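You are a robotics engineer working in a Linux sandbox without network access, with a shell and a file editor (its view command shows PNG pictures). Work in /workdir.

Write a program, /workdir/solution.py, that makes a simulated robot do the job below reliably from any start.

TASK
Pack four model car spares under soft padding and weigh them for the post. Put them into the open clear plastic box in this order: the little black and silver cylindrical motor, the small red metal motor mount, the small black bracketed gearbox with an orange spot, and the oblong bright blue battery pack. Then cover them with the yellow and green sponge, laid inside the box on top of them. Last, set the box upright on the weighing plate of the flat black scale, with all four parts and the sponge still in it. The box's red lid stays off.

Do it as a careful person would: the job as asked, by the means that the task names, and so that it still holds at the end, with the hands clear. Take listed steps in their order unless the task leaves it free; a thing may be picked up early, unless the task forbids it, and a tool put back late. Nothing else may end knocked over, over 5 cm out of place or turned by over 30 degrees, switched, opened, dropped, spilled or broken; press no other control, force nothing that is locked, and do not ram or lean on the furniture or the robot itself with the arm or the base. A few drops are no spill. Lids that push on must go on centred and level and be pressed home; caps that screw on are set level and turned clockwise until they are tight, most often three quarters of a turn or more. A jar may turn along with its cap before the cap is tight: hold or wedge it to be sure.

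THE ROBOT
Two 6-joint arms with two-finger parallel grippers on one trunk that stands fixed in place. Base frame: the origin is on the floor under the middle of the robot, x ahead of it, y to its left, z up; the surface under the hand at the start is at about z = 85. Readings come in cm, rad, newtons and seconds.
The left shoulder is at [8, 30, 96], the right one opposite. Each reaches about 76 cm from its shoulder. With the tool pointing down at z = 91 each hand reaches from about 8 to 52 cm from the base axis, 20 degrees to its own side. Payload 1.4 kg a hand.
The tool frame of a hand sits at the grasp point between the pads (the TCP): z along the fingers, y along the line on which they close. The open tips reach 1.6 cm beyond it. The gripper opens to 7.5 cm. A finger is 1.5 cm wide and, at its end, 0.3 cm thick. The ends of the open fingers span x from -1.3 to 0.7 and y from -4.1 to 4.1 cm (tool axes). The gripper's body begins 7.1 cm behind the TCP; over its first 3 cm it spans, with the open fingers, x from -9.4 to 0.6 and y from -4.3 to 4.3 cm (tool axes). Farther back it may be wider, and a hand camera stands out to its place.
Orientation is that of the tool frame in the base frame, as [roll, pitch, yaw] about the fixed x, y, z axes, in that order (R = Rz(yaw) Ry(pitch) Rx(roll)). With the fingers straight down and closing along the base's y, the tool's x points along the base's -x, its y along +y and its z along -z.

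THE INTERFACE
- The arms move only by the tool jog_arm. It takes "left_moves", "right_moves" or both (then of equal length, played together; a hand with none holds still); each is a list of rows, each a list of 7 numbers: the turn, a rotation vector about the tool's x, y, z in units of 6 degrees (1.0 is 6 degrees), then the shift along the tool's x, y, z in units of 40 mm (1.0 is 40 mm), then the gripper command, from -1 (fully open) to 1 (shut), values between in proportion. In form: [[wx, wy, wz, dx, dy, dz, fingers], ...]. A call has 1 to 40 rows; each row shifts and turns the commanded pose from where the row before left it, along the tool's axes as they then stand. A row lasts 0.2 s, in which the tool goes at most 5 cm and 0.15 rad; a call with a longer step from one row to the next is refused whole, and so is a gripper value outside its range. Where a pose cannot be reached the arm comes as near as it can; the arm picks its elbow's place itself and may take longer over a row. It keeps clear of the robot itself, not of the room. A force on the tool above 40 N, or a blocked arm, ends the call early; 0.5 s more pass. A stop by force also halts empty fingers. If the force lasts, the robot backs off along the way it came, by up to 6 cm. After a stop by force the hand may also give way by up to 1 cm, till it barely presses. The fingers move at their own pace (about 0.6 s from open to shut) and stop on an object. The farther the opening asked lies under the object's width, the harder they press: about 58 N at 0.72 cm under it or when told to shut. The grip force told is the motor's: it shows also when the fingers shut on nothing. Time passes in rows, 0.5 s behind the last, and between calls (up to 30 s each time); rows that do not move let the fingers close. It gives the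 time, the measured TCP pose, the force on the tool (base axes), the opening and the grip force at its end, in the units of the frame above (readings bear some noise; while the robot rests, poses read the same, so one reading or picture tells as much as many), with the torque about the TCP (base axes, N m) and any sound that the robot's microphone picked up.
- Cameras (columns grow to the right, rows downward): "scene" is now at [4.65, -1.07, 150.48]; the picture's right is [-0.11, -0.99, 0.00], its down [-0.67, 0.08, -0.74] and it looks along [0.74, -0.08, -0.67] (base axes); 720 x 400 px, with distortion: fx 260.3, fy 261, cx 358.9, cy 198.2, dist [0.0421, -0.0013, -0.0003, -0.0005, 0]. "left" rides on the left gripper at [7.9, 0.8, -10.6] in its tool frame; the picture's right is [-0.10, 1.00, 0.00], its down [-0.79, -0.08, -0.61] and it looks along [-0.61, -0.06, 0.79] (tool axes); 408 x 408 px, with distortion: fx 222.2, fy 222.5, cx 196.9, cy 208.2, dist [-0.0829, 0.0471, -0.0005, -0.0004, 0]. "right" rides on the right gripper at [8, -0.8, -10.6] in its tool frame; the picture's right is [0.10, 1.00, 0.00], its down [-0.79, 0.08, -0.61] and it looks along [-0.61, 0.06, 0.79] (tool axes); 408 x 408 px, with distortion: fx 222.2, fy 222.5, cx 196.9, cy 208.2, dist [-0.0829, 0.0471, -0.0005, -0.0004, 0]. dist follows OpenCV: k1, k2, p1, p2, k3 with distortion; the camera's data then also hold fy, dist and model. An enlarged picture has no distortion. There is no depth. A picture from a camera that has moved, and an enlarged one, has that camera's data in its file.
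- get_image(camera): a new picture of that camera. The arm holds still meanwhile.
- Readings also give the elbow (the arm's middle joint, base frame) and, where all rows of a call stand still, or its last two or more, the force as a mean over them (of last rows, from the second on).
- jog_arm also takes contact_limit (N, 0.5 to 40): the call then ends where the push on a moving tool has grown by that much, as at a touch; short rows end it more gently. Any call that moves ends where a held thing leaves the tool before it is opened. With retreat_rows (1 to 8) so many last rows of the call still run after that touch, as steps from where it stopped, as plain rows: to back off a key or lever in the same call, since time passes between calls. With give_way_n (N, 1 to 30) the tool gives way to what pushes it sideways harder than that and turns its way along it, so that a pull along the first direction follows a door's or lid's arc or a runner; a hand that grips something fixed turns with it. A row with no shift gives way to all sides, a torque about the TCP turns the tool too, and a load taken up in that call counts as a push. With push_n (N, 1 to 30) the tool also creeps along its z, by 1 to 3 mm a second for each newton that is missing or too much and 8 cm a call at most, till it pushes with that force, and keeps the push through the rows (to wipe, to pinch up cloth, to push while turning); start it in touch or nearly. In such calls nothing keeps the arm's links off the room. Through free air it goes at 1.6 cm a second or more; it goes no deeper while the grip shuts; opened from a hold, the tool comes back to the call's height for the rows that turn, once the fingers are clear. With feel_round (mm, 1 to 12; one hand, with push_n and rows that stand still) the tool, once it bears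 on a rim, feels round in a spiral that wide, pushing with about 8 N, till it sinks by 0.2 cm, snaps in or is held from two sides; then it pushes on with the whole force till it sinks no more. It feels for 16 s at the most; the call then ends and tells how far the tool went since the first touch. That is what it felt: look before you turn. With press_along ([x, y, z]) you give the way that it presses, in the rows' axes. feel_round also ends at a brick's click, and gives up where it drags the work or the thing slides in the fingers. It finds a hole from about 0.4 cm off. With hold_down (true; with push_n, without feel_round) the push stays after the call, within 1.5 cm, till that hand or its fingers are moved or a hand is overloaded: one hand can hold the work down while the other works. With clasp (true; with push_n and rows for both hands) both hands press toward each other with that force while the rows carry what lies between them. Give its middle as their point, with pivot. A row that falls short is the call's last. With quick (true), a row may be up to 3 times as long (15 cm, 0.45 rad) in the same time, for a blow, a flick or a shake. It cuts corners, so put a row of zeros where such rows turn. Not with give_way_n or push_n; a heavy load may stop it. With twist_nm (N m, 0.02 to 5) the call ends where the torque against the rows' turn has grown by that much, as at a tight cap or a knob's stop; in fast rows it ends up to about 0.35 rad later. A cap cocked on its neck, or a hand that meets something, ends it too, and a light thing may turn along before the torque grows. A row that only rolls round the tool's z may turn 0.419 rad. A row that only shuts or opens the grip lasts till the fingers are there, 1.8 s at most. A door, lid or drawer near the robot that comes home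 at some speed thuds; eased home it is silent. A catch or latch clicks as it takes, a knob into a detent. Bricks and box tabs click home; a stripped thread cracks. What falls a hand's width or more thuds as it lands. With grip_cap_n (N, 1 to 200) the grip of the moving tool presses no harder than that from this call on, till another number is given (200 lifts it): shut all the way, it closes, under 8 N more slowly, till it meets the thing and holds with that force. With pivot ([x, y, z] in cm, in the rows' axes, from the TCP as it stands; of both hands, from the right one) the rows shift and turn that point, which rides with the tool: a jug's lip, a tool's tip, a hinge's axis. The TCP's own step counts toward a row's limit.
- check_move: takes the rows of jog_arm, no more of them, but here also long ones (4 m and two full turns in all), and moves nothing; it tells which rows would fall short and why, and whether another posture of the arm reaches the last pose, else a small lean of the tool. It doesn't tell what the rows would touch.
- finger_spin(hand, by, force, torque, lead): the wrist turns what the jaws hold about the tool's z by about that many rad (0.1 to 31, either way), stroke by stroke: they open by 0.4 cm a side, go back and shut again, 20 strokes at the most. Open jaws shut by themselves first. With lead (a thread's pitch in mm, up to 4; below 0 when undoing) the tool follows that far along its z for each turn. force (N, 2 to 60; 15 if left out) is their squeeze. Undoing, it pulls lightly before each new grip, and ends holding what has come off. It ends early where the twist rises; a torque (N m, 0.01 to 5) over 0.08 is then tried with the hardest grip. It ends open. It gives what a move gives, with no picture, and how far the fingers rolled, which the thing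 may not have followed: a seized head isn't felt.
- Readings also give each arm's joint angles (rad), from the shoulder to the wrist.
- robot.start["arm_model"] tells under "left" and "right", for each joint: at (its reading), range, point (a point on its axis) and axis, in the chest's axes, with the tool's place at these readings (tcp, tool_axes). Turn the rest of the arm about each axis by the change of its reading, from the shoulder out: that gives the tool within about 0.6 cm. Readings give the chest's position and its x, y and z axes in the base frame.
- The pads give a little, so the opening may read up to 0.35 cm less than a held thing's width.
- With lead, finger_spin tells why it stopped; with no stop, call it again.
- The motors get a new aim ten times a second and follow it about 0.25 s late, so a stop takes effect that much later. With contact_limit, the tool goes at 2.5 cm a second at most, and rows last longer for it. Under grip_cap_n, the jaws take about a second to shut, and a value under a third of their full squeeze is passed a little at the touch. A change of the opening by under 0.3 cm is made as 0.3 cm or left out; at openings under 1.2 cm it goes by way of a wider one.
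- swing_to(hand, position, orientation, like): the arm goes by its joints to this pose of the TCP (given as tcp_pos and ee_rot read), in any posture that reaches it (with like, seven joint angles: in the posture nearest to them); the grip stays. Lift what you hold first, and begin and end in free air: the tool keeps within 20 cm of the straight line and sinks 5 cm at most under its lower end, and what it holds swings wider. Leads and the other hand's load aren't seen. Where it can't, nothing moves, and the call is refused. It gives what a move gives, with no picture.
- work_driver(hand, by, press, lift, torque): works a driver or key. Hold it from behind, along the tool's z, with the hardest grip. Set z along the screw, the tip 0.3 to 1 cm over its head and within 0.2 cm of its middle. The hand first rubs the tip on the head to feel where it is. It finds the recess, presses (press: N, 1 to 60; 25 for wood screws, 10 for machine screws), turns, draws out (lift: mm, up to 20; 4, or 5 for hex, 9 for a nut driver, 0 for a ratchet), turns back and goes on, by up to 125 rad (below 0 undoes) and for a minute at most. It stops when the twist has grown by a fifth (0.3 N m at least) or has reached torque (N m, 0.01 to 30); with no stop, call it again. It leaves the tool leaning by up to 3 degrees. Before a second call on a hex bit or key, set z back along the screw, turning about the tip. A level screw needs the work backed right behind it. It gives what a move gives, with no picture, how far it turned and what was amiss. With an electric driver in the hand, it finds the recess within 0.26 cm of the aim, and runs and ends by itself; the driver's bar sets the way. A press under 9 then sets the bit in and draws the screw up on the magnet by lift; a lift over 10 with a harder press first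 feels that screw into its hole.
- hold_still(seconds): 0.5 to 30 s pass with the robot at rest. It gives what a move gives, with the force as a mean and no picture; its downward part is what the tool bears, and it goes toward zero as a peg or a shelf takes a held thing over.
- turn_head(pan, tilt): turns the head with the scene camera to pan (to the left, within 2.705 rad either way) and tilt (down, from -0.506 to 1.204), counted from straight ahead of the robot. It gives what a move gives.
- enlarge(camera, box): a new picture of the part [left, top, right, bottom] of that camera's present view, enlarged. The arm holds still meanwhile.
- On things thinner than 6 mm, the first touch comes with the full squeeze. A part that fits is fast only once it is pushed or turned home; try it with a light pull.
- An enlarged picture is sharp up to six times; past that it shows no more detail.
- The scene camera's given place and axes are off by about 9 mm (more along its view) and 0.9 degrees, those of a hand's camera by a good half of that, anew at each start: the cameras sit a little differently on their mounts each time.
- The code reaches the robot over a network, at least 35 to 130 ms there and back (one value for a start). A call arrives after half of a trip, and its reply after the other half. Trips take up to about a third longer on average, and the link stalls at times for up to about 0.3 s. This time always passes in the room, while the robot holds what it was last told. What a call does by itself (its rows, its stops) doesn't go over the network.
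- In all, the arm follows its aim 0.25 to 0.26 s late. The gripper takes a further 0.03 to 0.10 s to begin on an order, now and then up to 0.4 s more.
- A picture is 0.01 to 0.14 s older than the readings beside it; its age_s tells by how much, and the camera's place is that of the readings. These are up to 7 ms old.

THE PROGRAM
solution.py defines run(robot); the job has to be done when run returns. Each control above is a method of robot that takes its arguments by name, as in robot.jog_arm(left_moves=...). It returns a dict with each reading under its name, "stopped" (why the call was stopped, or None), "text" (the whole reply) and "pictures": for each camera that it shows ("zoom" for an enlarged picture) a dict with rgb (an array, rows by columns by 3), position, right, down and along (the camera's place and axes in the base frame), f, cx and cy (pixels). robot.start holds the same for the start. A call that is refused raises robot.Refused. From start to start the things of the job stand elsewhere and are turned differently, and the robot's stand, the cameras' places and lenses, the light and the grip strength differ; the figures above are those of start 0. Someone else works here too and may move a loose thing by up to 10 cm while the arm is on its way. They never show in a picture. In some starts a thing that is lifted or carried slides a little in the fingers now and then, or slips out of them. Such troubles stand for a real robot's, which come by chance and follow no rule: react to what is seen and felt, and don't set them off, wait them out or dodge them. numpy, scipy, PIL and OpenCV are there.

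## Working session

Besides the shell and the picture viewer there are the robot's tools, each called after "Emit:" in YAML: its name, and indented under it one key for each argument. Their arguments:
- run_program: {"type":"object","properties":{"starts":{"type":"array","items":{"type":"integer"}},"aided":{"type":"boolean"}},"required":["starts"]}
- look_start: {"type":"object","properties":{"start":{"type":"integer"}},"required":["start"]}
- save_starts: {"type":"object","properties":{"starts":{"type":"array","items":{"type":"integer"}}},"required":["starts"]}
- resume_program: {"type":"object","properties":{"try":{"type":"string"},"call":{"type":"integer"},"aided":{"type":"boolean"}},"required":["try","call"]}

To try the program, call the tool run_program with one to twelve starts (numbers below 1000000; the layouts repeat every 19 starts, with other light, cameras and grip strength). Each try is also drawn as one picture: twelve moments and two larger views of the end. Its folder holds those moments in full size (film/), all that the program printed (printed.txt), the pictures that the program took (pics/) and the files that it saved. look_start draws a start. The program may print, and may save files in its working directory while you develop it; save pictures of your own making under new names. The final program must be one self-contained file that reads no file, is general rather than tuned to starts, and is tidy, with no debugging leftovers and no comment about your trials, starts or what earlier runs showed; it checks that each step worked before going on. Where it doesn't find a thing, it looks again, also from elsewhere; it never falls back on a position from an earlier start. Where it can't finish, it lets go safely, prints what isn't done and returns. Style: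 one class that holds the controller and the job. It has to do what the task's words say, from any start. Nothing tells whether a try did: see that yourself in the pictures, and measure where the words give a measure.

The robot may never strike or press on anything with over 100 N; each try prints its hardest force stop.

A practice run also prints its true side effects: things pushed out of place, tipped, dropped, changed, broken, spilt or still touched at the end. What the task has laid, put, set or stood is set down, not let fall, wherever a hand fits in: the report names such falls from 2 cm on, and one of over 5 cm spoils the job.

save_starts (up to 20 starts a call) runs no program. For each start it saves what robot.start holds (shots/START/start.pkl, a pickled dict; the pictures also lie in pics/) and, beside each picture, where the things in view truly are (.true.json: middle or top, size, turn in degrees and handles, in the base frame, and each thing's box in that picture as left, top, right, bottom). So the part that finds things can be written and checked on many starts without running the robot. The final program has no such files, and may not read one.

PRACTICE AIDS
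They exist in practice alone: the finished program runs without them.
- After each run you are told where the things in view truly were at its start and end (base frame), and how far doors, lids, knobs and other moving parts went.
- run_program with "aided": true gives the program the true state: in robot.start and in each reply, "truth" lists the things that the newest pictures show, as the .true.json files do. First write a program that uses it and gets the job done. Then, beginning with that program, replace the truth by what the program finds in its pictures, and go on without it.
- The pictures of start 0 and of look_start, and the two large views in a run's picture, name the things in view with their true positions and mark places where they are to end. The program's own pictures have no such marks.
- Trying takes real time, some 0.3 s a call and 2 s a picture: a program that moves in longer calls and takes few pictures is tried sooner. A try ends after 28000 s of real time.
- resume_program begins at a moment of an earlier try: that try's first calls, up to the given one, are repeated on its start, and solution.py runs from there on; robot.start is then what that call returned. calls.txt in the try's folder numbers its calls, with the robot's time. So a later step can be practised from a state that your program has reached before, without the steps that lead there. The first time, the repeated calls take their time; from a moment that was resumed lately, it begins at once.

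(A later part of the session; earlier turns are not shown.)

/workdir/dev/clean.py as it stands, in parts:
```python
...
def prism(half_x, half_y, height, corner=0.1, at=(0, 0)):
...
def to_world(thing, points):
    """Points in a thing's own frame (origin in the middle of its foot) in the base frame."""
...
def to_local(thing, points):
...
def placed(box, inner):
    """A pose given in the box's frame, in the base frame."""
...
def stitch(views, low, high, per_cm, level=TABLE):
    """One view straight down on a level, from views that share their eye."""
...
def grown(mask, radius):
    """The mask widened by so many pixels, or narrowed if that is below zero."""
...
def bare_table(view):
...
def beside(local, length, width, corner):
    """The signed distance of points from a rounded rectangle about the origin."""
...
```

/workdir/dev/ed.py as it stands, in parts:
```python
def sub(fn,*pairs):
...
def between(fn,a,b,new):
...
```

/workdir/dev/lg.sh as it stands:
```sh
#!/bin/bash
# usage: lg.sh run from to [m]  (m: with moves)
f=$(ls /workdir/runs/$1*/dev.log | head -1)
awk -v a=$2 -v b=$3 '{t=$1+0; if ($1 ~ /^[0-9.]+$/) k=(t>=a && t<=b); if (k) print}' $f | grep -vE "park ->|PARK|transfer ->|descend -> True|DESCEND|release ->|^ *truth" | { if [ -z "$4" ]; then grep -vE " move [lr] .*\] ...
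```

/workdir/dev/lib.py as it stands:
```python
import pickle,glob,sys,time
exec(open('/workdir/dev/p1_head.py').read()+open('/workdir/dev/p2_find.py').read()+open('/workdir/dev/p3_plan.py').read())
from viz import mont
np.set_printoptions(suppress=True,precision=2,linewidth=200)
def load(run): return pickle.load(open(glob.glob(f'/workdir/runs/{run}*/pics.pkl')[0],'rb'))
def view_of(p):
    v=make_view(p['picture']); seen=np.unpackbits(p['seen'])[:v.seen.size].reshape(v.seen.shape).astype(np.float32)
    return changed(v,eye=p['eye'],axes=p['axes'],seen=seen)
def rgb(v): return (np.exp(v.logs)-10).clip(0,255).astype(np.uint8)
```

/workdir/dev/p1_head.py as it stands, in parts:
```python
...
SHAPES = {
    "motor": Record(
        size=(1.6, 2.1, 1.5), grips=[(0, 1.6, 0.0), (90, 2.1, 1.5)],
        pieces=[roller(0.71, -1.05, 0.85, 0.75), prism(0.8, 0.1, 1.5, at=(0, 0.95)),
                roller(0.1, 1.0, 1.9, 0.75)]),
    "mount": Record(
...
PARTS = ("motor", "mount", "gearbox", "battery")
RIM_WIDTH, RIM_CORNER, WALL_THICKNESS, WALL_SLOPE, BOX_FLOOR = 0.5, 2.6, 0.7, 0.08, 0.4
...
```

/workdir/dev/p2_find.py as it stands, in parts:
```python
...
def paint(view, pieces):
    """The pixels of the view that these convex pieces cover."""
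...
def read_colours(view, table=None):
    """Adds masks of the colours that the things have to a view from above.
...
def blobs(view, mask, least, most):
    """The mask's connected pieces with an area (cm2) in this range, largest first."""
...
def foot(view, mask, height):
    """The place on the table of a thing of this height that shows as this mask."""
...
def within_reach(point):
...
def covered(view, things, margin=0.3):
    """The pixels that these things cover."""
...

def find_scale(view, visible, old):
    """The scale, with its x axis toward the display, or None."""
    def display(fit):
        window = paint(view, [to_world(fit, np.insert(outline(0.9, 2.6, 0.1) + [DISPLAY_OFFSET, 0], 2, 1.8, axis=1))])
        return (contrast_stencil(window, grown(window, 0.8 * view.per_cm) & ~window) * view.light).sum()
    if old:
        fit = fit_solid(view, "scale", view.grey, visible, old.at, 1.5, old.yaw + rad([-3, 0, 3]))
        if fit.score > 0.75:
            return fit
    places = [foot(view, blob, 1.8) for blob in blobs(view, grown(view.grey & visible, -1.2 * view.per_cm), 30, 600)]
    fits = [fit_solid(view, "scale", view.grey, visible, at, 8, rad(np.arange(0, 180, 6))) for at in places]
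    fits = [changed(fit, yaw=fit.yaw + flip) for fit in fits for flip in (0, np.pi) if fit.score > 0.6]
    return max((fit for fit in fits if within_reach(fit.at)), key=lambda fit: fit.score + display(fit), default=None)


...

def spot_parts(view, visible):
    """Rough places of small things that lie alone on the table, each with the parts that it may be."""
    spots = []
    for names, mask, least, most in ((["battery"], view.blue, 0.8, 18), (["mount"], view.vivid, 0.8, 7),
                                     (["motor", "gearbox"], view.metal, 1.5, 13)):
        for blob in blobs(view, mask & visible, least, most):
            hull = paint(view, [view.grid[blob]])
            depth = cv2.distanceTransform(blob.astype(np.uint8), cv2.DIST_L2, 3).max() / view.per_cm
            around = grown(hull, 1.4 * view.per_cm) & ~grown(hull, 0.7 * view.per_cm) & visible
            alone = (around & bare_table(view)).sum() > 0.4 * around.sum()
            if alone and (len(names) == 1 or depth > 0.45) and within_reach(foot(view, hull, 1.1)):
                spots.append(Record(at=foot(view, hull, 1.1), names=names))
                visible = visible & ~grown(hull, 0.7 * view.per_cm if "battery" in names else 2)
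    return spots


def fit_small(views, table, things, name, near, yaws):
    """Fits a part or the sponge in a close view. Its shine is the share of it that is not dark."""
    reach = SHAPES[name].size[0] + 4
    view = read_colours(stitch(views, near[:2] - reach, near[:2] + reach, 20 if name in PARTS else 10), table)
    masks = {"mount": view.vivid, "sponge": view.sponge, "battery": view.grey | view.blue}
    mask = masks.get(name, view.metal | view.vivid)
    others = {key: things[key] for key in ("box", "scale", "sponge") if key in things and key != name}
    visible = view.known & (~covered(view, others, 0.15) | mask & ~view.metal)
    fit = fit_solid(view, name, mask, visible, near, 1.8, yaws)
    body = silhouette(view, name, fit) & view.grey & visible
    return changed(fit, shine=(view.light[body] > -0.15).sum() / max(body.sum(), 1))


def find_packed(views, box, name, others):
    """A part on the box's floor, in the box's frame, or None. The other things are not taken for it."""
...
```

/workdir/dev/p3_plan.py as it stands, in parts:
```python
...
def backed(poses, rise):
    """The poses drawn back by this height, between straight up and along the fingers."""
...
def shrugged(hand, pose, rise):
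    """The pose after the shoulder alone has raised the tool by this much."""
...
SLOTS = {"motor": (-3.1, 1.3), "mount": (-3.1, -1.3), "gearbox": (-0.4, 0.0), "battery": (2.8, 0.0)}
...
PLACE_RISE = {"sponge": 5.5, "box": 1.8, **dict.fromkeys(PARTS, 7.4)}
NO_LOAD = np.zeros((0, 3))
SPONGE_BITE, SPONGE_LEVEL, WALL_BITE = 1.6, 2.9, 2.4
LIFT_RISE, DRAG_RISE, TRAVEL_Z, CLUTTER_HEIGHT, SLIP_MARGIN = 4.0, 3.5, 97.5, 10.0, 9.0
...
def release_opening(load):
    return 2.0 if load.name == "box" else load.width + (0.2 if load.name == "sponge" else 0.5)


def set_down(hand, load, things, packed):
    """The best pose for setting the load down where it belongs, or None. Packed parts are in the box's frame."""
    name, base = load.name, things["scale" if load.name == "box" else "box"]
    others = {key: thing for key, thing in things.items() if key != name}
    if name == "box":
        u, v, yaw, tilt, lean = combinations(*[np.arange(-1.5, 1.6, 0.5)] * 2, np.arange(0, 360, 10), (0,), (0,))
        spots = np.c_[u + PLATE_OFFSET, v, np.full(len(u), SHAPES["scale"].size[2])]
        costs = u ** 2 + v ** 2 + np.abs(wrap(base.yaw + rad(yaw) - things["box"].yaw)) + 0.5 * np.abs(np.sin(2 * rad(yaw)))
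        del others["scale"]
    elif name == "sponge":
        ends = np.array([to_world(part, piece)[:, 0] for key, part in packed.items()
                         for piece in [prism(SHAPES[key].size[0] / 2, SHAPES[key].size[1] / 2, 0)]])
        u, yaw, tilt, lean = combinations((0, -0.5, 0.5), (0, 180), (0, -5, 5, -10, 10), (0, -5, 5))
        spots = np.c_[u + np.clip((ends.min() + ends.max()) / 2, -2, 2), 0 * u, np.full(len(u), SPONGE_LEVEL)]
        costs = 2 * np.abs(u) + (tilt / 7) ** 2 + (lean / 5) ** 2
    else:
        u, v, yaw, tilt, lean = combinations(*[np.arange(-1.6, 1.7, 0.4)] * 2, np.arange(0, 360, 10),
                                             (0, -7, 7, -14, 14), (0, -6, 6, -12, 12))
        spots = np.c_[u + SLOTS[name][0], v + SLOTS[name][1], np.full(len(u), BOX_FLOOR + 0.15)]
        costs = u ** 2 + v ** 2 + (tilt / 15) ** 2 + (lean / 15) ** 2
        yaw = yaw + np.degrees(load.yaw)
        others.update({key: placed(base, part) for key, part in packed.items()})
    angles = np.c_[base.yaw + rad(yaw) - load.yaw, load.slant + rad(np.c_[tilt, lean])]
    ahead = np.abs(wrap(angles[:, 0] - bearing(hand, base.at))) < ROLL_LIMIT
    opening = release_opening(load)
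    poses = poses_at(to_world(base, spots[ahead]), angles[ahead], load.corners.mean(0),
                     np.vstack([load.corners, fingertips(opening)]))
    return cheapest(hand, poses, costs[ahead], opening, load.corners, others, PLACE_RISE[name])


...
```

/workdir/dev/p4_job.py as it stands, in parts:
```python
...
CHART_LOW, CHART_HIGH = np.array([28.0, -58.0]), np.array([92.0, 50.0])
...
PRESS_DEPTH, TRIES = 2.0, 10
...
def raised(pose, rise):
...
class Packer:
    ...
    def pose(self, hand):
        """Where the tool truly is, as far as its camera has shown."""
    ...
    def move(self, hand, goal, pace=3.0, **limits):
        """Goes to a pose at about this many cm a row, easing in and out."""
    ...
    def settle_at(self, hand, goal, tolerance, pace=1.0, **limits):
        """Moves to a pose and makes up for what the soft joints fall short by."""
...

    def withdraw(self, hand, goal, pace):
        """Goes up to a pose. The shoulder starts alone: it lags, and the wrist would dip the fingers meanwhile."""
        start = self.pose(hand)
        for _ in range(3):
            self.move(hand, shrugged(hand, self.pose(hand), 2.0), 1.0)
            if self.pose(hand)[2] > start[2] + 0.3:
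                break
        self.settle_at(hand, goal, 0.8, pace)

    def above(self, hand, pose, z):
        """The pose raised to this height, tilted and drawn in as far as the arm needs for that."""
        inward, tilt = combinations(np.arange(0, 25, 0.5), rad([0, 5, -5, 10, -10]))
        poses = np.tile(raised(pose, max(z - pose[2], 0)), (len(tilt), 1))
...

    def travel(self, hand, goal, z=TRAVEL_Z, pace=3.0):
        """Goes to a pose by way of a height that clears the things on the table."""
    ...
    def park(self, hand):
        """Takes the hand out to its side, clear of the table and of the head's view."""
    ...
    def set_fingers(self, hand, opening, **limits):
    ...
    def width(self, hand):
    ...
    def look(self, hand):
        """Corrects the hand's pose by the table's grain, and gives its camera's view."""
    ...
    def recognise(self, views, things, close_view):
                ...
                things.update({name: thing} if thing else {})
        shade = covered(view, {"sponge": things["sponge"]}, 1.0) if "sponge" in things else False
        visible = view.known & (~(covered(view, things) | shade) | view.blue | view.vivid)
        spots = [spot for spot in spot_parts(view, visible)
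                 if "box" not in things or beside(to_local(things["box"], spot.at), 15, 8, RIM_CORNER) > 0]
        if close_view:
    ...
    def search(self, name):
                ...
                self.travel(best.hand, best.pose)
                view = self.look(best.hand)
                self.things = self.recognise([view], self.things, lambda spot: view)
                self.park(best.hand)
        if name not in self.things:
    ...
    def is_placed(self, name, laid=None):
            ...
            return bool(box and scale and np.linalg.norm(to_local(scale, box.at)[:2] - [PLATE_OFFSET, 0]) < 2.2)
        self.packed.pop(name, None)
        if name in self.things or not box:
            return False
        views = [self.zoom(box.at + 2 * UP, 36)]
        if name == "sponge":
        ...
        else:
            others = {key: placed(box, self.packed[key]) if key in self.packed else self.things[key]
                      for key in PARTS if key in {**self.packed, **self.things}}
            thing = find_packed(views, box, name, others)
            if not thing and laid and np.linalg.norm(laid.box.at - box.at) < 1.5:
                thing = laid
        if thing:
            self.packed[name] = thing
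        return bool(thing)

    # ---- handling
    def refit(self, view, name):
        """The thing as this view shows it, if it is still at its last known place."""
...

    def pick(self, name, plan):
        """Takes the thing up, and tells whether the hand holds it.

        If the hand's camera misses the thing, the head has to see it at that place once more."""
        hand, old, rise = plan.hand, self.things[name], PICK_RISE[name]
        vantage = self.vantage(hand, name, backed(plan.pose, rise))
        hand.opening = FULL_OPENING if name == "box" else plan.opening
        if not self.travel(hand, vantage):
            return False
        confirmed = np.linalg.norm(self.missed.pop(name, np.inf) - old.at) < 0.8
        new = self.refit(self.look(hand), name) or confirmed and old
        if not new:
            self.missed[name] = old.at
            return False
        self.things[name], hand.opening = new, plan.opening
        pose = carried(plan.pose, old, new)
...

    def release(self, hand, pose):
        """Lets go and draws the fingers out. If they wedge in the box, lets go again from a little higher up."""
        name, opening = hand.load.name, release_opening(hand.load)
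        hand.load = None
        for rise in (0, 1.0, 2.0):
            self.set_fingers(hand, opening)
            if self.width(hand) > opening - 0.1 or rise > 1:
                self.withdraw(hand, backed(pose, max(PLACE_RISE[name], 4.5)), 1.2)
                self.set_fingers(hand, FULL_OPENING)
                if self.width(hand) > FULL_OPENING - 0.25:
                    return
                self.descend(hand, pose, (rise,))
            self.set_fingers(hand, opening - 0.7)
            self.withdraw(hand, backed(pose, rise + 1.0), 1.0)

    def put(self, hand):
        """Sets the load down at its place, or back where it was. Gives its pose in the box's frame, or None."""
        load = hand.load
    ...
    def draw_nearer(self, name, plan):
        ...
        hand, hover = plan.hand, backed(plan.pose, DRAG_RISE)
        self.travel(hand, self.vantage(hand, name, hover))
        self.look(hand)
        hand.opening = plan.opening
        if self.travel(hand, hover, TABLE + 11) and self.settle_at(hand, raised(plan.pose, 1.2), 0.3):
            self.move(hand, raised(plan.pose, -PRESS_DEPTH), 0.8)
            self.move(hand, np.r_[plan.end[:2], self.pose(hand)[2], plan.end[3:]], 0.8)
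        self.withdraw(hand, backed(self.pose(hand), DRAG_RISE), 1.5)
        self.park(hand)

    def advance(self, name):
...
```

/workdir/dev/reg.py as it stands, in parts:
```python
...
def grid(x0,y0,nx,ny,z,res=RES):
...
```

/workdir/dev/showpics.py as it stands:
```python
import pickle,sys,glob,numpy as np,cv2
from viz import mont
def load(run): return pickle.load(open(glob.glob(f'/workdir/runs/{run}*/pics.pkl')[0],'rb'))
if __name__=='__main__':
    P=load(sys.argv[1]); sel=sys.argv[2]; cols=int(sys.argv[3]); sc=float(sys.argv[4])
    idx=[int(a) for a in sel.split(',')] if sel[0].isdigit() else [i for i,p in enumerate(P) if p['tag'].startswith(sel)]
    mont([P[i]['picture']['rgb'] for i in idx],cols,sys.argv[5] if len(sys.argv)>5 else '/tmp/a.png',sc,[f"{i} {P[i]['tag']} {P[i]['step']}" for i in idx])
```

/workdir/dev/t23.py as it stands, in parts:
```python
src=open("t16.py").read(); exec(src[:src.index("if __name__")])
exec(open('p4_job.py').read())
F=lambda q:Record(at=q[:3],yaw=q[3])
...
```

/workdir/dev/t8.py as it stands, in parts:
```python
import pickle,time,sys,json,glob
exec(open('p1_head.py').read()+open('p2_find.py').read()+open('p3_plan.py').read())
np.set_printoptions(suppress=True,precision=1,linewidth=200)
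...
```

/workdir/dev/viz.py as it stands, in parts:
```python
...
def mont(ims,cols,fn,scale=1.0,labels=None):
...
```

```bash
cd /workdir/dev; cat ed.py; for n in motor mount gearbox battery; do echo -n "$n: "; grep -h " survey " ../runs/01[1-6]*/dev.log | grep -oE "$n:\([^)]*\)" | sort -u | grep -oE " s0\.[0-9]+" | sort | head -14 | tr '\n' ' '; echo; done
python - <<'E'
from ed import *
between('p4_job.py','    def withdraw(self, hand, goal, pace):','    def above(self, hand, pose, z):','''    def shrug(self, hand):
        """Raises the tool a little by the shoulder alone: it lags, and the wrist would dip the fingers meanwhile."""
        start = self.pose(hand)
        for _ in range(3):
            self.move(hand, shrugged(hand, self.pose(hand), 2.0), 1.0)
            if self.pose(hand)[2] > start[2] + 0.3:
                break

    def withdraw(self, hand, goal, pace):
        self.shrug(hand)
        self.settle_at(hand, goal, 0.8, pace)

''')
between('p4_job.py','    def release(self, hand, pose):','    def put(self, hand):','''    def release(self, hand, pose):
        """Lets go and draws the fingers out.

        Fingers that meet the box's walls would lift it: they ease off, and open further a little higher up."""
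        load, hand.load = hand.load, None
        opening = FULL_OPENING if load.name == "sponge" else release_opening(load)
        for _ in range(4):
            self.set_fingers(hand, opening)
            if self.width(hand) < opening - 0.1:
                self.set_fingers(hand, self.width(hand) - 0.32)
            if self.width(hand) > load.width + SLACK - 0.1:
                break
            self.shrug(hand)
        self.withdraw(hand, backed(pose, max(PLACE_RISE[load.name], 4.5)), 1.2)
        self.set_fingers(hand, FULL_OPENING)

''')
sub('p3_plan.py','''load.width + (0.2 if load.name == "sponge" else 0.5)
''','''load.width + (0.2 if load.name == "sponge" else SLACK)


def slot(name, packed):
    """Where a part is to lie in the box: in a row that starts at the first part, so that the sponge covers all."""
    first = packed[PARTS[0]].at[0] if PARTS[0] in packed else SLOTS[PARTS[0]][0]
    along = SLOTS[name][0] + min(-abs(first) - SLOTS[PARTS[0]][0], 0)
    return -along if first > 0 else along, SLOTS[name][1]
''',
'spots = np.c_[u + SLOTS[name][0], v + SLOTS[name][1], np.full(len(u), BOX_FLOOR + 0.15)]','spots = np.c_[u, v, 0 * u] + [*slot(name, packed), BOX_FLOOR + 0.15]',
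'SPONGE_BITE, SPONGE_LEVEL, WALL_BITE = 1.6, 2.9, 2.4','SPONGE_BITE, SPONGE_LEVEL, WALL_BITE, SLACK = 1.6, 2.9, 2.4, 0.6')
E
grep -n "def above" -B3 -A3 p4_job.py; grep -n "def put(" -B3 -A2 p4_job.py
```

```text
def sub(fn,*pairs):
    s=open('/workdir/dev/'+fn).read()
    for a,b in zip(pairs[::2],pairs[1::2]):
        assert s.count(a)==1,(s.count(a),a)
        s=s.replace(a,b)
    open('/workdir/dev/'+fn,'w').write(s)
def between(fn,a,b,new):
    s=open('/workdir/dev/'+fn).read(); assert s.count(a)==1,(s.count(a),a); i=s.index(a); j=s.index(b,i+1) if b else len(s)
    open('/workdir/dev/'+fn,'w').write(s[:i]+new+s[j:])
motor:  s0.48  s0.52  s0.52  s0.52  s0.52  s0.52  s0.54  s0.54  s0.54  s0.54  s0.63  s0.63  s0.63  s0.64 
mount:  s0.75  s0.78  s0.78  s0.79  s0.79  s0.80  s0.80  s0.80  s0.80  s0.80  s0.81  s0.81  s0.81  s0.81 
gearbox:  s0.54  s0.55  s0.56  s0.67  s0.67  s0.67  s0.68  s0.69  s0.71  s0.72  s0.73  s0.73  s0.74  s0.75 
battery:  s0.89  s0.90  s0.92  s0.92  s0.92  s0.93  s0.93  s0.93  s0.93  s0.93  s0.94  s0.94  s0.94  s0.94 
94-        self.shrug(hand)
95-        self.settle_at(hand, goal, 0.8, pace)
96-
97:    def above(self, hand, pose, z):
98-        """The pose raised to this height, tilted and drawn in as far as the arm needs for that."""
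99-        inward, tilt = combinations(np.arange(0, 25, 0.5), rad([0, 5, -5, 10, -10]))
100-        poses = np.tile(raised(pose, max(z - pose[2], 0)), (len(tilt), 1))
428-        self.withdraw(hand, backed(pose, max(PLACE_RISE[load.name], 4.5)), 1.2)
429-        self.set_fingers(hand, FULL_OPENING)
430-
431:    def put(self, hand):
432-        """Sets the load down at its place, or back where it was. Gives its pose in the box's frame, or None."""
433-        load = hand.load
```

```bash
cd /workdir/dev; python - <<'E'
from ed import *
sub('p2_find.py','''def find_scale(view, visible, old):''','''def shaded(view, things):
    """The pixels that the sponge and the scale cover, with the shadows at their feet."""
    blocks = [to_world(things[name], prism(*np.divide(SHAPES[name].size, (2, 2, 1)), 1.0))
              for name in ("sponge", "scale") if name in things]
    return grown(paint(view, blocks), 0.9 * view.per_cm)


def find_scale(view, visible, old):''')
sub('p4_job.py','''        shade = covered(view, {"sponge": things["sponge"]}, 1.0) if "sponge" in things else False
        visible = view.known & (~(covered(view, things) | shade) | view.blue | view.vivid)
''','''        visible = view.known & (~(covered(view, things) | shaded(view, things)) | view.blue | view.vivid)
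''')
E
cat > t26.py <<'E'
from lib import *
exec(open('p4_job.py').read())
from multiprocessing import Pool
N={'motor': 'brushless motor', 'mount': 'motor mount', 'gearbox': 'small bracketed gearbox', 'battery': 'small battery pack'}
def one(d):
    run=d.split('/')[3]; P=load(run); o=[]
    Z=[i for i,p in enumerate(P) if p['tag']=='zoom100' and p['table'] is not None and 'food box' in p['truth']]
    for i in Z:
        p=P[i]; nxt=[q for q in P[i+1:] if q['tag']!='zoom25']
        if not nxt: continue
        th={k:v for k,v in nxt[0]['things'].items() if k not in PARTS}
        view=read_colours(stitch([view_of(p)],CHART_LOW,CHART_HIGH,8),p['table'])
        if 'box' not in th: continue
        visible = view.known & (~(covered(view, th) | shaded(view, th)) | view.blue | view.vivid)
        spots=[s for s in spot_parts(view,visible) if beside(to_local(th["box"], s.at), 15, 8, RIM_CORNER) > 0]
        tr={k:np.array(p['truth'][n]['centre']) for k,n in N.items() if n in p['truth']}
        for s in spots:
            if not any(k in tr and np.linalg.norm((tr[k]-s.at)[:2])<2.5 for k in s.names): o.append('F%d:%s(%.0f,%.0f)'%(i,s.names[0][:3],*s.at[:2]))
        for k,c in tr.items():
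            if beside(to_local(th["box"], c), 15, 8, RIM_CORNER) > 0 and c[2]<86.1 and not any(k in s.names and np.linalg.norm((c-s.at)[:2])<2.5 for s in spots): o.append('M%d:%s(%.0f,%.0f)'%(i,k[:3],*c[:2]))
    return run+' '+' '.join(o)
with Pool(4) as pool:
    for l in pool.map(one,sorted(glob.glob('/workdir/runs/%s*/pics.pkl'%sys.argv[1]))): print(l[:250])
E
nproc; time python t26.py '01[1-6]'
```

```text
2
011_start22 
011_start26 
011_start29 
011_start33 
012_start48 
012_start52 
013_start21 
013_start23 M12:mot(42,52) M14:mot(42,52) M18:mot(42,52) M20:mot(42,52) M29:mot(42,52) M31:mot(42,52)
013_start24 
013_start25 F29:mot(39,-51)
013_start27 
013_start28 
013_start30 
013_start71 
014_start31 
014_start34 
016_start32 F6:mot(50,24) M6:mot(45,24) F12:mot(50,24) M12:mot(45,24) F18:mot(50,24) M18:mot(45,24) F21:mot(50,24) M21:mot(45,24)
016_start35 
016_start36 
016_start37 
016_start42 
016_start47 
016_start67 
016_start90 
real	0m16.092s
user	0m26.750s
sys	0m3.504s
```

```bash
cd /workdir/dev; W=240 ./lg.sh 016_start32 38 140 | grep -v "register\|bias\|find_s\|fit_box"; python showpics.py 016_start32 6,7,8,9,10,11,12,13,14 3 0.7
```

```text
 41.1 pic 6 zoom100
 41.1 pic 7 zoom25
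 41.1 fit_small battery -> (49.61,14.08 y148 s0.94 sh0.36)
 41.1 pic 8 zoom25
 41.1 fit_small mount -> (58.13,19.28 y135 s0.78 sh0.00)
 41.1 pic 9 zoom25
 41.1 fit_small motor -> (51.41,25.03 y88 s0.30 sh0.00)
 41.1 fit_small gearbox -> (51.76,24.93 y-35 s0.30 sh0.00)
 41.1 pic 10 zoom25
 41.1 fit_small motor -> (65.23,19.57 y-2 s0.70 sh0.01)
 41.1 fit_small gearbox -> (65.38,20.12 y150 s0.80 sh0.02)
 41.1 survey box:(42.95,-10.73 y-94 s0.73) scale:(61.09,-5.03 y0 s0.97) sponge:(46.82,-26.56 y87 s0.98) battery:(49.61,14.08 y148 s0.94 sh0.36) mount:(58.13,19.28 y135 s0.78 sh0.00) gearbox:(65.38,20.12 y150 s0.80 sh0.02) 
 41.1 head [-0.19 -0.2 0.12] [ 0.74 -0.68 -0.01] [(array([-0.11, -0.16, 0.6 ]), array([-0.15, -0.21, -0.47]), array([ 2.65, 2. , -0.47])), (array([-0.25, -0.27, 0.17]), array([-0.21, -0.04, 0.18]), array([-0.89, 1.13, -0.3 ]))]
 41.1 TRANSFER motor
 41.1 IS_PLACED motor None
 41.1 pic 11 zoom36
 41.1 find_packed motor -> None
 41.1 is_placed -> False
 41.1 SEARCH motor
 41.1 pic 12 zoom100
 41.1 pic 13 zoom25
 41.1 fit_small motor -> (50.66,25.03 y88 s0.30 sh0.00)
 41.1 survey box:(42.95,-10.73 y-94 s0.73) scale:(61.09,-5.03 y0 s0.97) sponge:(46.82,-26.56 y87 s0.98) battery:(49.61,14.08 y148 s0.94 sh0.36) mount:(58.13,19.28 y135 s0.78 sh0.00) gearbox:(65.38,20.12 y150 s0.80 sh0.02) 
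 41.1 viewpoint -> <cost 0.2 [49.15 -0.91 98.50 | -69 30 0] left>
 41.1 viewpoint -> <cost 0.1 [49.15 -9.40 98.50 | 47 20 0] right>
 49.3 pic 14 lookr
 55.9 viewpoint -> <cost 0.7 [46.89 -1.56 98.50 | -78 35 0] left>
 55.9 viewpoint -> <cost 0.1 [44.66 -19.39 98.50 | 4 10 0] right>
 60.1 pic 15 lookr
 64.6 viewpoint -> <cost 0.1 [49.86 19.37 98.50 | -88 20 0] left>
 64.6 viewpoint -> <cost 0.3 [43.28 11.07 98.50 | 36 35 0] right>
 71.0 pic 16 lookl
 71.0 fit_small motor -> (71.79,-50.97 y175 s0.65 sh0.46)
 71.0 fit_small motor -> (68.85,3.16 y-100 s0.60 sh0.00)
 71.0 fit_small motor -> (45.23,23.57 y-102 s0.60 sh0.38)
 79.1 search -> None
 79.1 plan_transfer motor -> None
 79.1 plan_drag motor -> <cost 16.1 [70.93 -51.06 87.61 | 63 23 -48] right>
 79.1 DRAW_NEARER motor <cost 16.1 [70.93 -51.06 87.61 | 63 23 -48] right>
 79.1 viewpoint -> <cost 0.0 [69.28 -50.84 91.11 | 63 23 -48] right>
 86.6 pic 17 lookr
 107.7 draw_nearer -> None
 107.7 pic 18 zoom100
 107.7 pic 19 zoom25
 107.7 fit_small motor -> (48.99,25.06 y90 s0.30 sh0.00)
 107.7 fit_small gearbox -> (49.44,24.96 y-35 s0.30 sh0.00)
 107.7 survey box:(42.95,-10.73 y-94 s0.73) scale:(61.09,-5.03 y0 s0.97) sponge:(46.83,-26.57 y87 s0.98) battery:(49.61,14.08 y148 s0.94 sh0.36) mount:(58.13,19.28 y135 s0.78 sh0.00) gearbox:(65.38,20.12 y150 s0.80 sh0.02) 
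 107.7 IS_PLACED motor None
 107.7 pic 20 zoom36
 107.7 find_packed motor -> None
 107.7 is_placed -> False
 107.7 SEARCH motor
 107.7 pic 21 zoom100
 107.7 pic 22 zoom25
 107.7 fit_small motor -> (50.65,25.03 y88 s0.30 sh0.00)
 107.7 survey box:(42.95,-10.73 y-94 s0.73) scale:(61.09,-5.03 y0 s0.97) sponge:(46.83,-26.57 y87 s0.98) battery:(49.61,14.08 y148 s0.94 sh0.36) mount:(58.13,19.28 y135 s0.78 sh0.00) gearbox:(65.38,20.12 y150 s0.80 sh0.02) 
 107.7 viewpoint -> <cost 0.2 [49.15 -0.91 98.50 | -69 30 0] left>
 107.7 viewpoint -> <cost 0.1 [49.15 -9.40 98.50 | 47 20 0] right>
 114.9 pic 23 lookr
 121.5 viewpoint -> <cost 0.7 [46.89 -1.56 98.50 | -78 35 0] left>
 121.5 viewpoint -> <cost 0.1 [44.66 -19.39 98.50 | 4 10 0] right>
 125.8 pic 24 lookr
 130.5 viewpoint -> <cost 0.1 [49.86 19.37 98.50 | -88 20 0] left>
 130.5 viewpoint -> <cost 0.3 [43.28 11.07 98.50 | 36 35 0] right>
 137.7 pic 25 lookl
 137.7 fit_small motor -> (68.69,3.15 y-80 s0.56 sh0.00)
 137.7 fit_small motor -> (45.22,23.62 y-105 s0.60 sh0.37)
```

View /tmp/a.png

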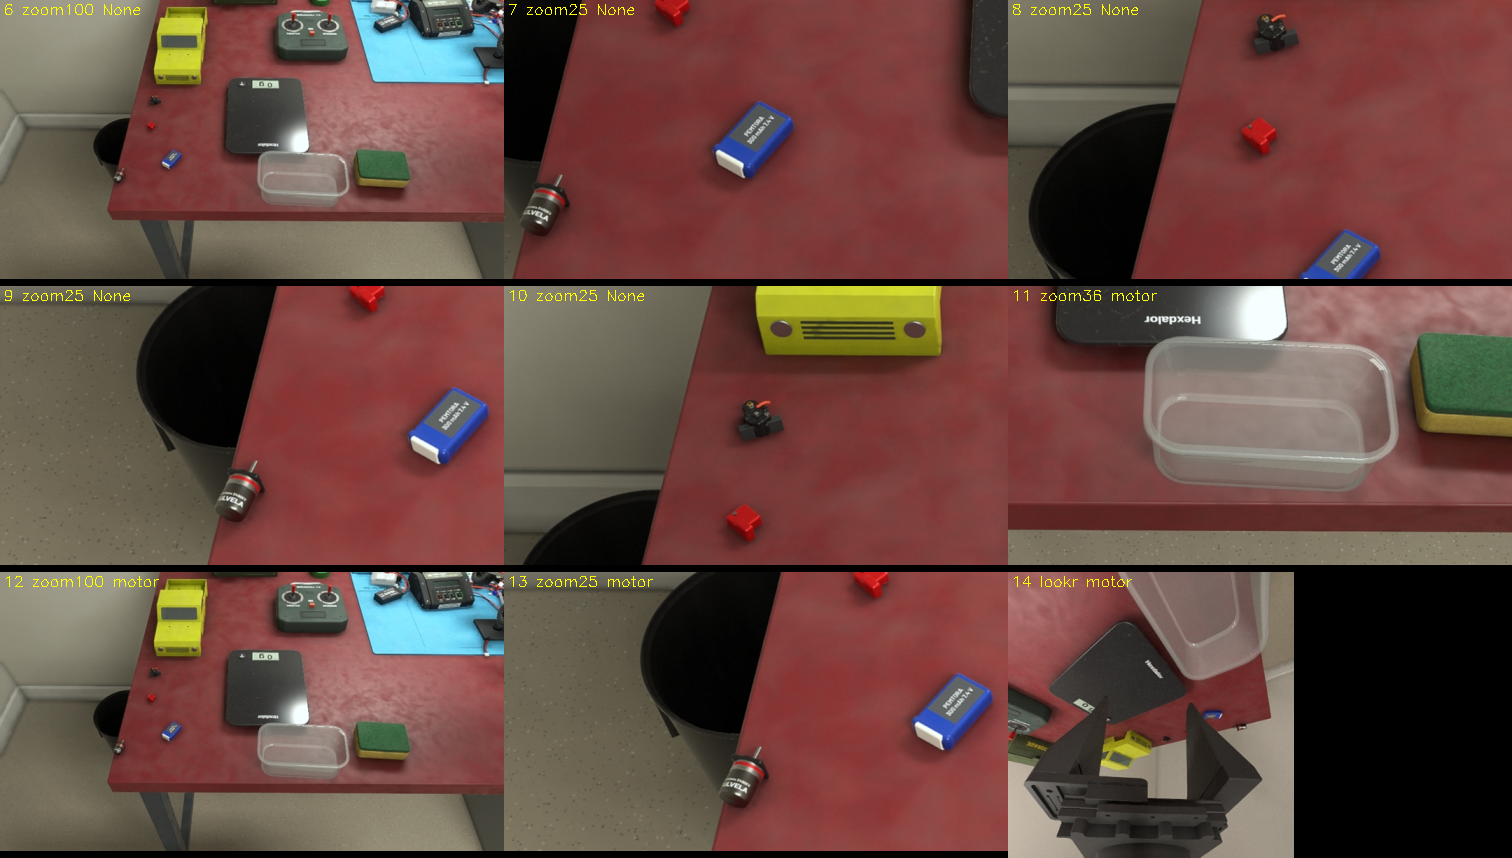

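```bash
cd /workdir/dev; python - <<'E'
from ed import *
between('p2_find.py','def spot_parts(view, visible):','def fit_small(','''def spot_parts(view, visible):
    """Rough places of small things that lie alone on the table, each with the parts that it may be."""
    spots, metal = [], view.metal & visible
    for step in (0.2, -0.55, 0.35):  # closes gaps, and drops the thin strips along edges
        metal = grown(metal, step * view.per_cm)
    for names, mask, least, most in ((["battery"], view.blue, 0.8, 18), (["mount"], view.vivid, 0.8, 7),
                                     (["motor", "gearbox"], metal, 1.2, 13)):
        for blob in blobs(view, mask & visible, least, most):
            hull = paint(view, [view.grid[blob]])
            around = grown(hull, 1.4 * view.per_cm) & ~grown(hull, 0.7 * view.per_cm) & visible
            if (around & bare_table(view)).sum() > 0.4 * around.sum() and within_reach(foot(view, hull, 1.1)):
                spots.append(Record(at=foot(view, hull, 1.1), names=names))
                visible = visible & ~grown(hull, 0.7 * view.per_cm if "battery" in names else 2)
    return spots


''')
sub('p4_job.py','''                view = self.look(best.hand)
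                self.things''','''                view = self.look(best.hand)
                view.seen *= paint(view, [place + prism(14, 14, 0, 14)])
                self.things''',
'''        self.packed.pop(name, None)
        if name in self.things or not box:
            return False
''','''        self.packed.pop(name, None)
        if not box or name in self.things and not laid:
            return False
''',
'''            others = {key: placed(box, self.packed[key]) if key in self.packed else self.things[key]
                      for key in PARTS if key in {**self.packed, **self.things}}
            thing = find_packed(views, box, name, others)
            if not thing and laid and np.linalg.norm(laid.box.at - box.at) < 1.5:
                thing = laid
        if thing:
            self.packed[name] = thing
''','''            others = {key: placed(box, self.packed[key]) if key in self.packed else self.things[key]
                      for key in PARTS if key != name and key in {**self.packed, **self.things}}
            thing = find_packed(views, box, name, others)
            if not thing and laid and name not in self.things and np.linalg.norm(laid.box.at - box.at) < 1.5:
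                thing = laid
        if thing:
            self.packed[name] = thing
            self.things.pop(name, None)
''',
'''    def pick(self, name, plan):
        """Takes the thing up, and tells whether the hand holds it.

        If the hand's camera misses the thing, the head has to see it at that place once more."""
        hand, old, rise = plan.hand, self.things[name], PICK_RISE[name]
        vantage = self.vantage(hand, name, backed(plan.pose, rise))
        hand.opening = FULL_OPENING if name == "box" else plan.opening
        if not self.travel(hand, vantage):
            return False
        confirmed = np.linalg.norm(self.missed.pop(name, np.inf) - old.at) < 0.8
        new = self.refit(self.look(hand), name) or confirmed and old
        if not new:
            self.missed[name] = old.at
            return False
''','''    def inspect(self, hand, name, hover):
        """Takes the hand over a thing, and gives the thing as its camera sees it, or None.

        If that camera misses the thing, the head has to see it at the same place once more."""
        old = self.things[name]
        if not self.travel(hand, self.vantage(hand, name, hover)):
            return None
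        confirmed = np.linalg.norm(self.missed.pop(name, np.inf) - old.at) < 0.8
        new = self.refit(self.look(hand), name)
        if not new and not confirmed:
            self.missed[name] = old.at
            return None
        return new or old

    def pick(self, name, plan):
        """Takes the thing up, and tells whether the hand holds it."""
        hand, old, rise = plan.hand, self.things[name], PICK_RISE[name]
        hand.opening = FULL_OPENING if name == "box" else plan.opening
        new = self.inspect(hand, name, backed(plan.pose, rise))
        if not new:
            return False
''',
'''        self.travel(hand, self.vantage(hand, name, hover))
        self.look(hand)
        hand.opening = plan.opening
        if self.travel(hand, hover, TABLE + 11) and self.settle_at(hand, raised(plan.pose, 1.2), 0.3):
            self.move(hand, raised(plan.pose, -PRESS_DEPTH), 0.8)
            self.move(hand, np.r_[plan.end[:2], self.pose(hand)[2], plan.end[3:]], 0.8)
        self.withdraw(hand, backed(self.pose(hand), DRAG_RISE), 1.5)
        self.park(hand)
''','''        if self.inspect(hand, name, hover):
            hand.opening = plan.opening
            if self.travel(hand, hover, TABLE + 11) and self.settle_at(hand, raised(plan.pose, 1.2), 0.3):
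                self.move(hand, raised(plan.pose, -PRESS_DEPTH), 0.8)
                self.move(hand, np.r_[plan.end[:2], self.pose(hand)[2], plan.end[3:]], 0.8)
            self.withdraw(hand, backed(self.pose(hand), DRAG_RISE), 1.5)
        self.park(hand)
''')
E
python t26.py '0[01][0-9]' 2>&1 | tail -50; python showpics.py 013_start25 29,30 2 1
```

```text
006_start2 
007_start1 
007_start2 F6:mot(46,6)
007_start7 
007_start8 
008_start10 
008_start14 
009_start10 M6:gea(51,8)
010_start0 
010_start1 
010_start10 
010_start14 
011_start22 
011_start26 
011_start29 
011_start33 
012_start48 
012_start52 
013_start21 
013_start23 M12:mot(42,52) M14:mot(42,52) M18:mot(42,52) M20:mot(42,52) M29:mot(42,52) M31:mot(42,52)
013_start24 
013_start25 F29:mot(38,-51)
013_start27 
013_start28 
013_start30 
013_start71 
014_start31 
014_start34 
016_start32 
016_start35 
016_start36 
016_start37 F6:mot(66,19) F13:mot(66,19) F17:mot(66,19) F21:mot(66,19)
016_start42 
016_start47 
016_start67 F6:mot(55,35) F13:mot(55,35) F17:mot(55,35) F21:mot(56,35) F24:mot(55,35) F28:mot(56,35) F31:mot(55,35) F34:mot(55,34) F39:mot(56,35)
016_start90 
017_start37 
018_start37 
```

View /tmp/a.png

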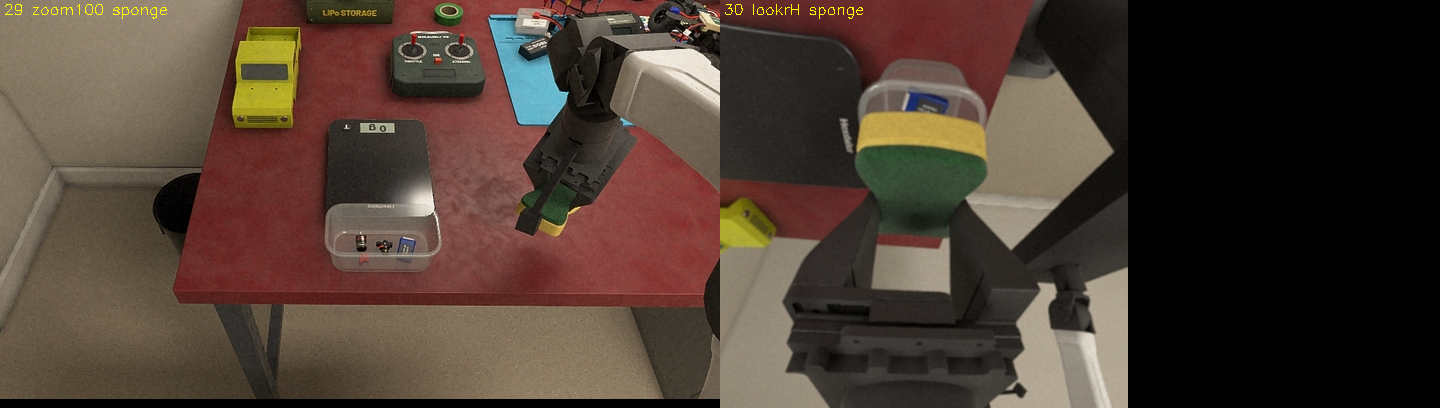

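```bash
cd /workdir/dev; cat > t27.py <<'E'
from lib import *
exec(open('p4_job.py').read())
ims=[];lab=[]
for run,i,at in (('016_start37',6,(66,19)),('016_start67',6,(55,35)),('007_start2',6,(46,6)),('009_start10',6,(51,8)),('016_start32',6,(46,23))):
    P=load(run); p=P[i]; nxt=[q for q in P[i+1:] if q['tag']!='zoom25']; th={k:v for k,v in nxt[0]['things'].items() if k not in PARTS}
    view=read_colours(stitch([view_of(p)],CHART_LOW,CHART_HIGH,8),p['table'])
    visible = view.known & (~(covered(view, th) | shaded(view, th)) | view.blue | view.vivid)
    c=((np.array(at)-CHART_LOW)*8).astype(int); s=np.s_[c[1]-60:c[1]+60,c[0]-60:c[0]+60]
    m=np.dstack([view.metal&visible,view.sponge,visible*0.4])*255
    for im in (rgb(view),m.astype(np.uint8)): ims.append(cv2.resize(im[s],(300,300),interpolation=cv2.INTER_NEAREST)); lab.append(run)
mont(ims[::2]+ims[1::2],5,'/tmp/a.png',1,lab[::2]*2)
E
python t27.py
```

```text
(no output)
```

View /tmp/a.png

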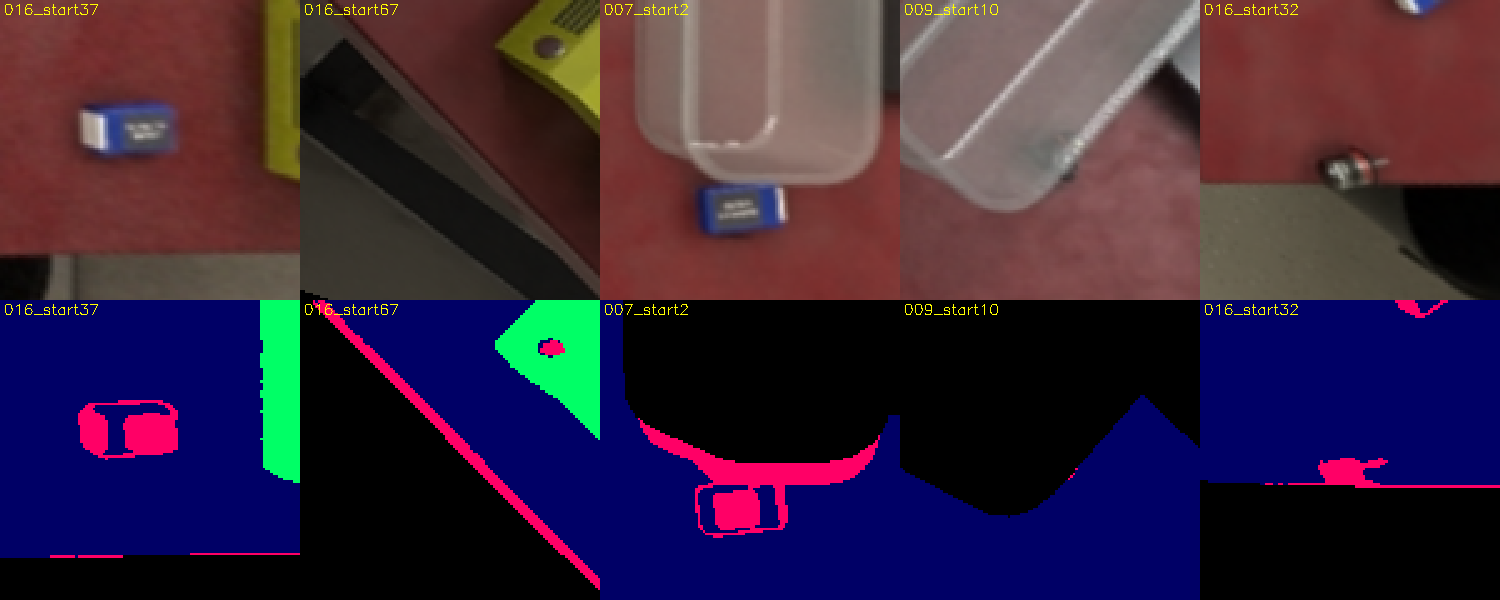

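```bash
cd /workdir/dev; python - <<'E'
from ed import *
between('p2_find.py','def spot_parts(view, visible):','def fit_small(','''def spot_parts(view, visible):
    """Rough places of small things that lie alone on the table, each with the parts that it may be."""
    spots = []
    for names, mask, least, most in ((["battery"], view.blue, 0.8, 18), (["mount"], view.vivid, 0.8, 7),
                                     (["motor", "gearbox"], view.metal, 1.2, 13)):
        mask = mask & visible
        if "motor" in names:  # close the gaps, and drop the thin strips along edges
            for step in (0.25, -0.75, 0.5):
                mask = grown(mask, step * view.per_cm)
        for blob in blobs(view, mask, least, most):
            hull = paint(view, [view.grid[blob]])
            at = foot(view, hull, 1.1)
            around = grown(hull, 1.4 * view.per_cm) & ~grown(hull, 0.7 * view.per_cm) & visible
            label = any("battery" in spot.names and np.linalg.norm(spot.at - at) < 2.2 for spot in spots)
            if (around & bare_table(view)).sum() > 0.4 * around.sum() and within_reach(at) and not label:
                spots.append(Record(at=at, names=names))
                visible = visible & ~grown(hull, 0.7 * view.per_cm if "battery" in names else 2)
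    return spots


''')
E
python t26.py '0[01][0-9]' 2>&1 | awk 'NF>1'; ls t1[0-8].py t24.py; head -30 t24.py
```

```text
007_start1 M6:gea(63,18) M14:gea(63,18) M19:gea(63,18)
007_start2 F6:mot(48,7)
007_start8 M6:gea(50,19) M14:gea(50,19) M19:gea(50,19)
009_start10 M6:gea(51,8)
010_start1 F31:mot(62,-20) F33:mot(61,-19) F35:mot(61,-19) F42:mot(47,-9) F44:mot(47,-9) F46:mot(47,-9) F48:mot(47,-9) F50:mot(47,-9) F52:mot(47,-9)
010_start10 F31:mot(62,-20) F33:mot(61,-19) F35:mot(61,-19) F42:mot(47,-9) F44:mot(47,-9) F46:mot(47,-9) F48:mot(47,-9) F50:mot(47,-9) F52:mot(47,-9)
011_start22 M6:gea(61,10) M13:gea(61,10) M17:gea(61,10)
013_start23 M12:mot(42,52) M14:mot(42,52) M18:mot(42,52) M20:mot(42,52) M29:mot(42,52) M31:mot(42,52)
013_start25 F29:mot(38,-50)
013_start27 M6:gea(50,19) M12:gea(50,19) M16:gea(50,19)
014_start31 M6:gea(56,22) M12:gea(56,22) M15:gea(56,22) M18:gea(56,22) M22:gea(56,22) M25:gea(56,22) M28:gea(56,22) M32:gea(56,22) M35:gea(56,17) M38:gea(56,17)
t10.py
t11.py
t12.py
t13.py
t14.py
t15.py
t16.py
t17.py
t18.py
t24.py
from lib import *
import re
ims=[];labs=[]
for d in sorted(glob.glob(f'/workdir/runs/{sys.argv[1]}*/dev.log')):
    run=d.split('/')[3]; P=load(run); L=open(d).read().split('\n')
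    for i,l in enumerate(L):
        if ' DROP ' in l:
            t=float(l.split()[0]); name=l.split()[2]; at=np.array([*map(float,re.findall(r'-?[\d.]+',l.split('[')[1])[:2])])
            s=[x for x in L[i:] if ' survey ' in x][0]; m=re.search(name+r':\(([-\d.]+),([-\d.]+),\S+ (\S+) (\S+)',s)
            w=[re.search(r'w([\d.]+)',x).group(1) for x in L[i+1:] if 'fingers 0.0 {\'grip' in x][:1]
            print(run[9:],name,'moved %.1f'%np.hypot(float(m.group(1))-at[0],float(m.group(2))-at[1]) if m else 'lost',m and m.group(4),w,end=' | ')
            if m:
                c=np.array([float(m.group(1)),float(m.group(2))]); Z=[p for p in P if p['time']>t and p['tag'] in('lookl','lookr')][0]; r=8 if name=='sponge' else 3
                ims.append(rgb(stitch([view_of(Z)],c-r,c+r,60/r))); labs.append(name[:3])
    print()
mont(ims,10,'/tmp/a.png',1.05,labs)
```

```bash
cd /workdir/dev; python - <<'E'
from ed import *
sub('p2_find.py','for step in (0.25, -0.75, 0.5):','for step in (0.25, -0.5, 0.25):',
'''            label = any("battery" in spot.names and np.linalg.norm(spot.at - at) < 2.2 for spot in spots)
            if (around & bare_table(view)).sum() > 0.4 * around.sum() and within_reach(at) and not label:
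''','''            alone = (around & bare_table(view)).sum() > 0.4 * around.sum()
            thick = "motor" not in names or grown(hull, -0.5 * view.per_cm).any()
            label = any("battery" in spot.names and np.linalg.norm(spot.at - at) < 2.2 for spot in spots)
            if alone and thick and within_reach(at) and not label:
''')
E
python t26.py '0[01][0-9]' 2>&1 | awk 'NF>1'; sed -i "s/for run,i,at in .*/for run,i,at in (('007_start1',6,(63,18)),('007_start8',6,(50,19)),('011_start22',6,(61,10)),('014_start31',6,(56,22)),('010_start1',42,(47,-9))):/" t27.py; python t27.py
```

```text
007_start2 F6:mot(49,7)
009_start10 M6:gea(51,8)
013_start23 M12:mot(42,52) M14:mot(42,52) M18:mot(42,52) M20:mot(42,52) M29:mot(42,52) M31:mot(42,52)
013_start25 F29:mot(38,-51)
014_start31 M15:gea(56,22) M25:gea(56,22)
```

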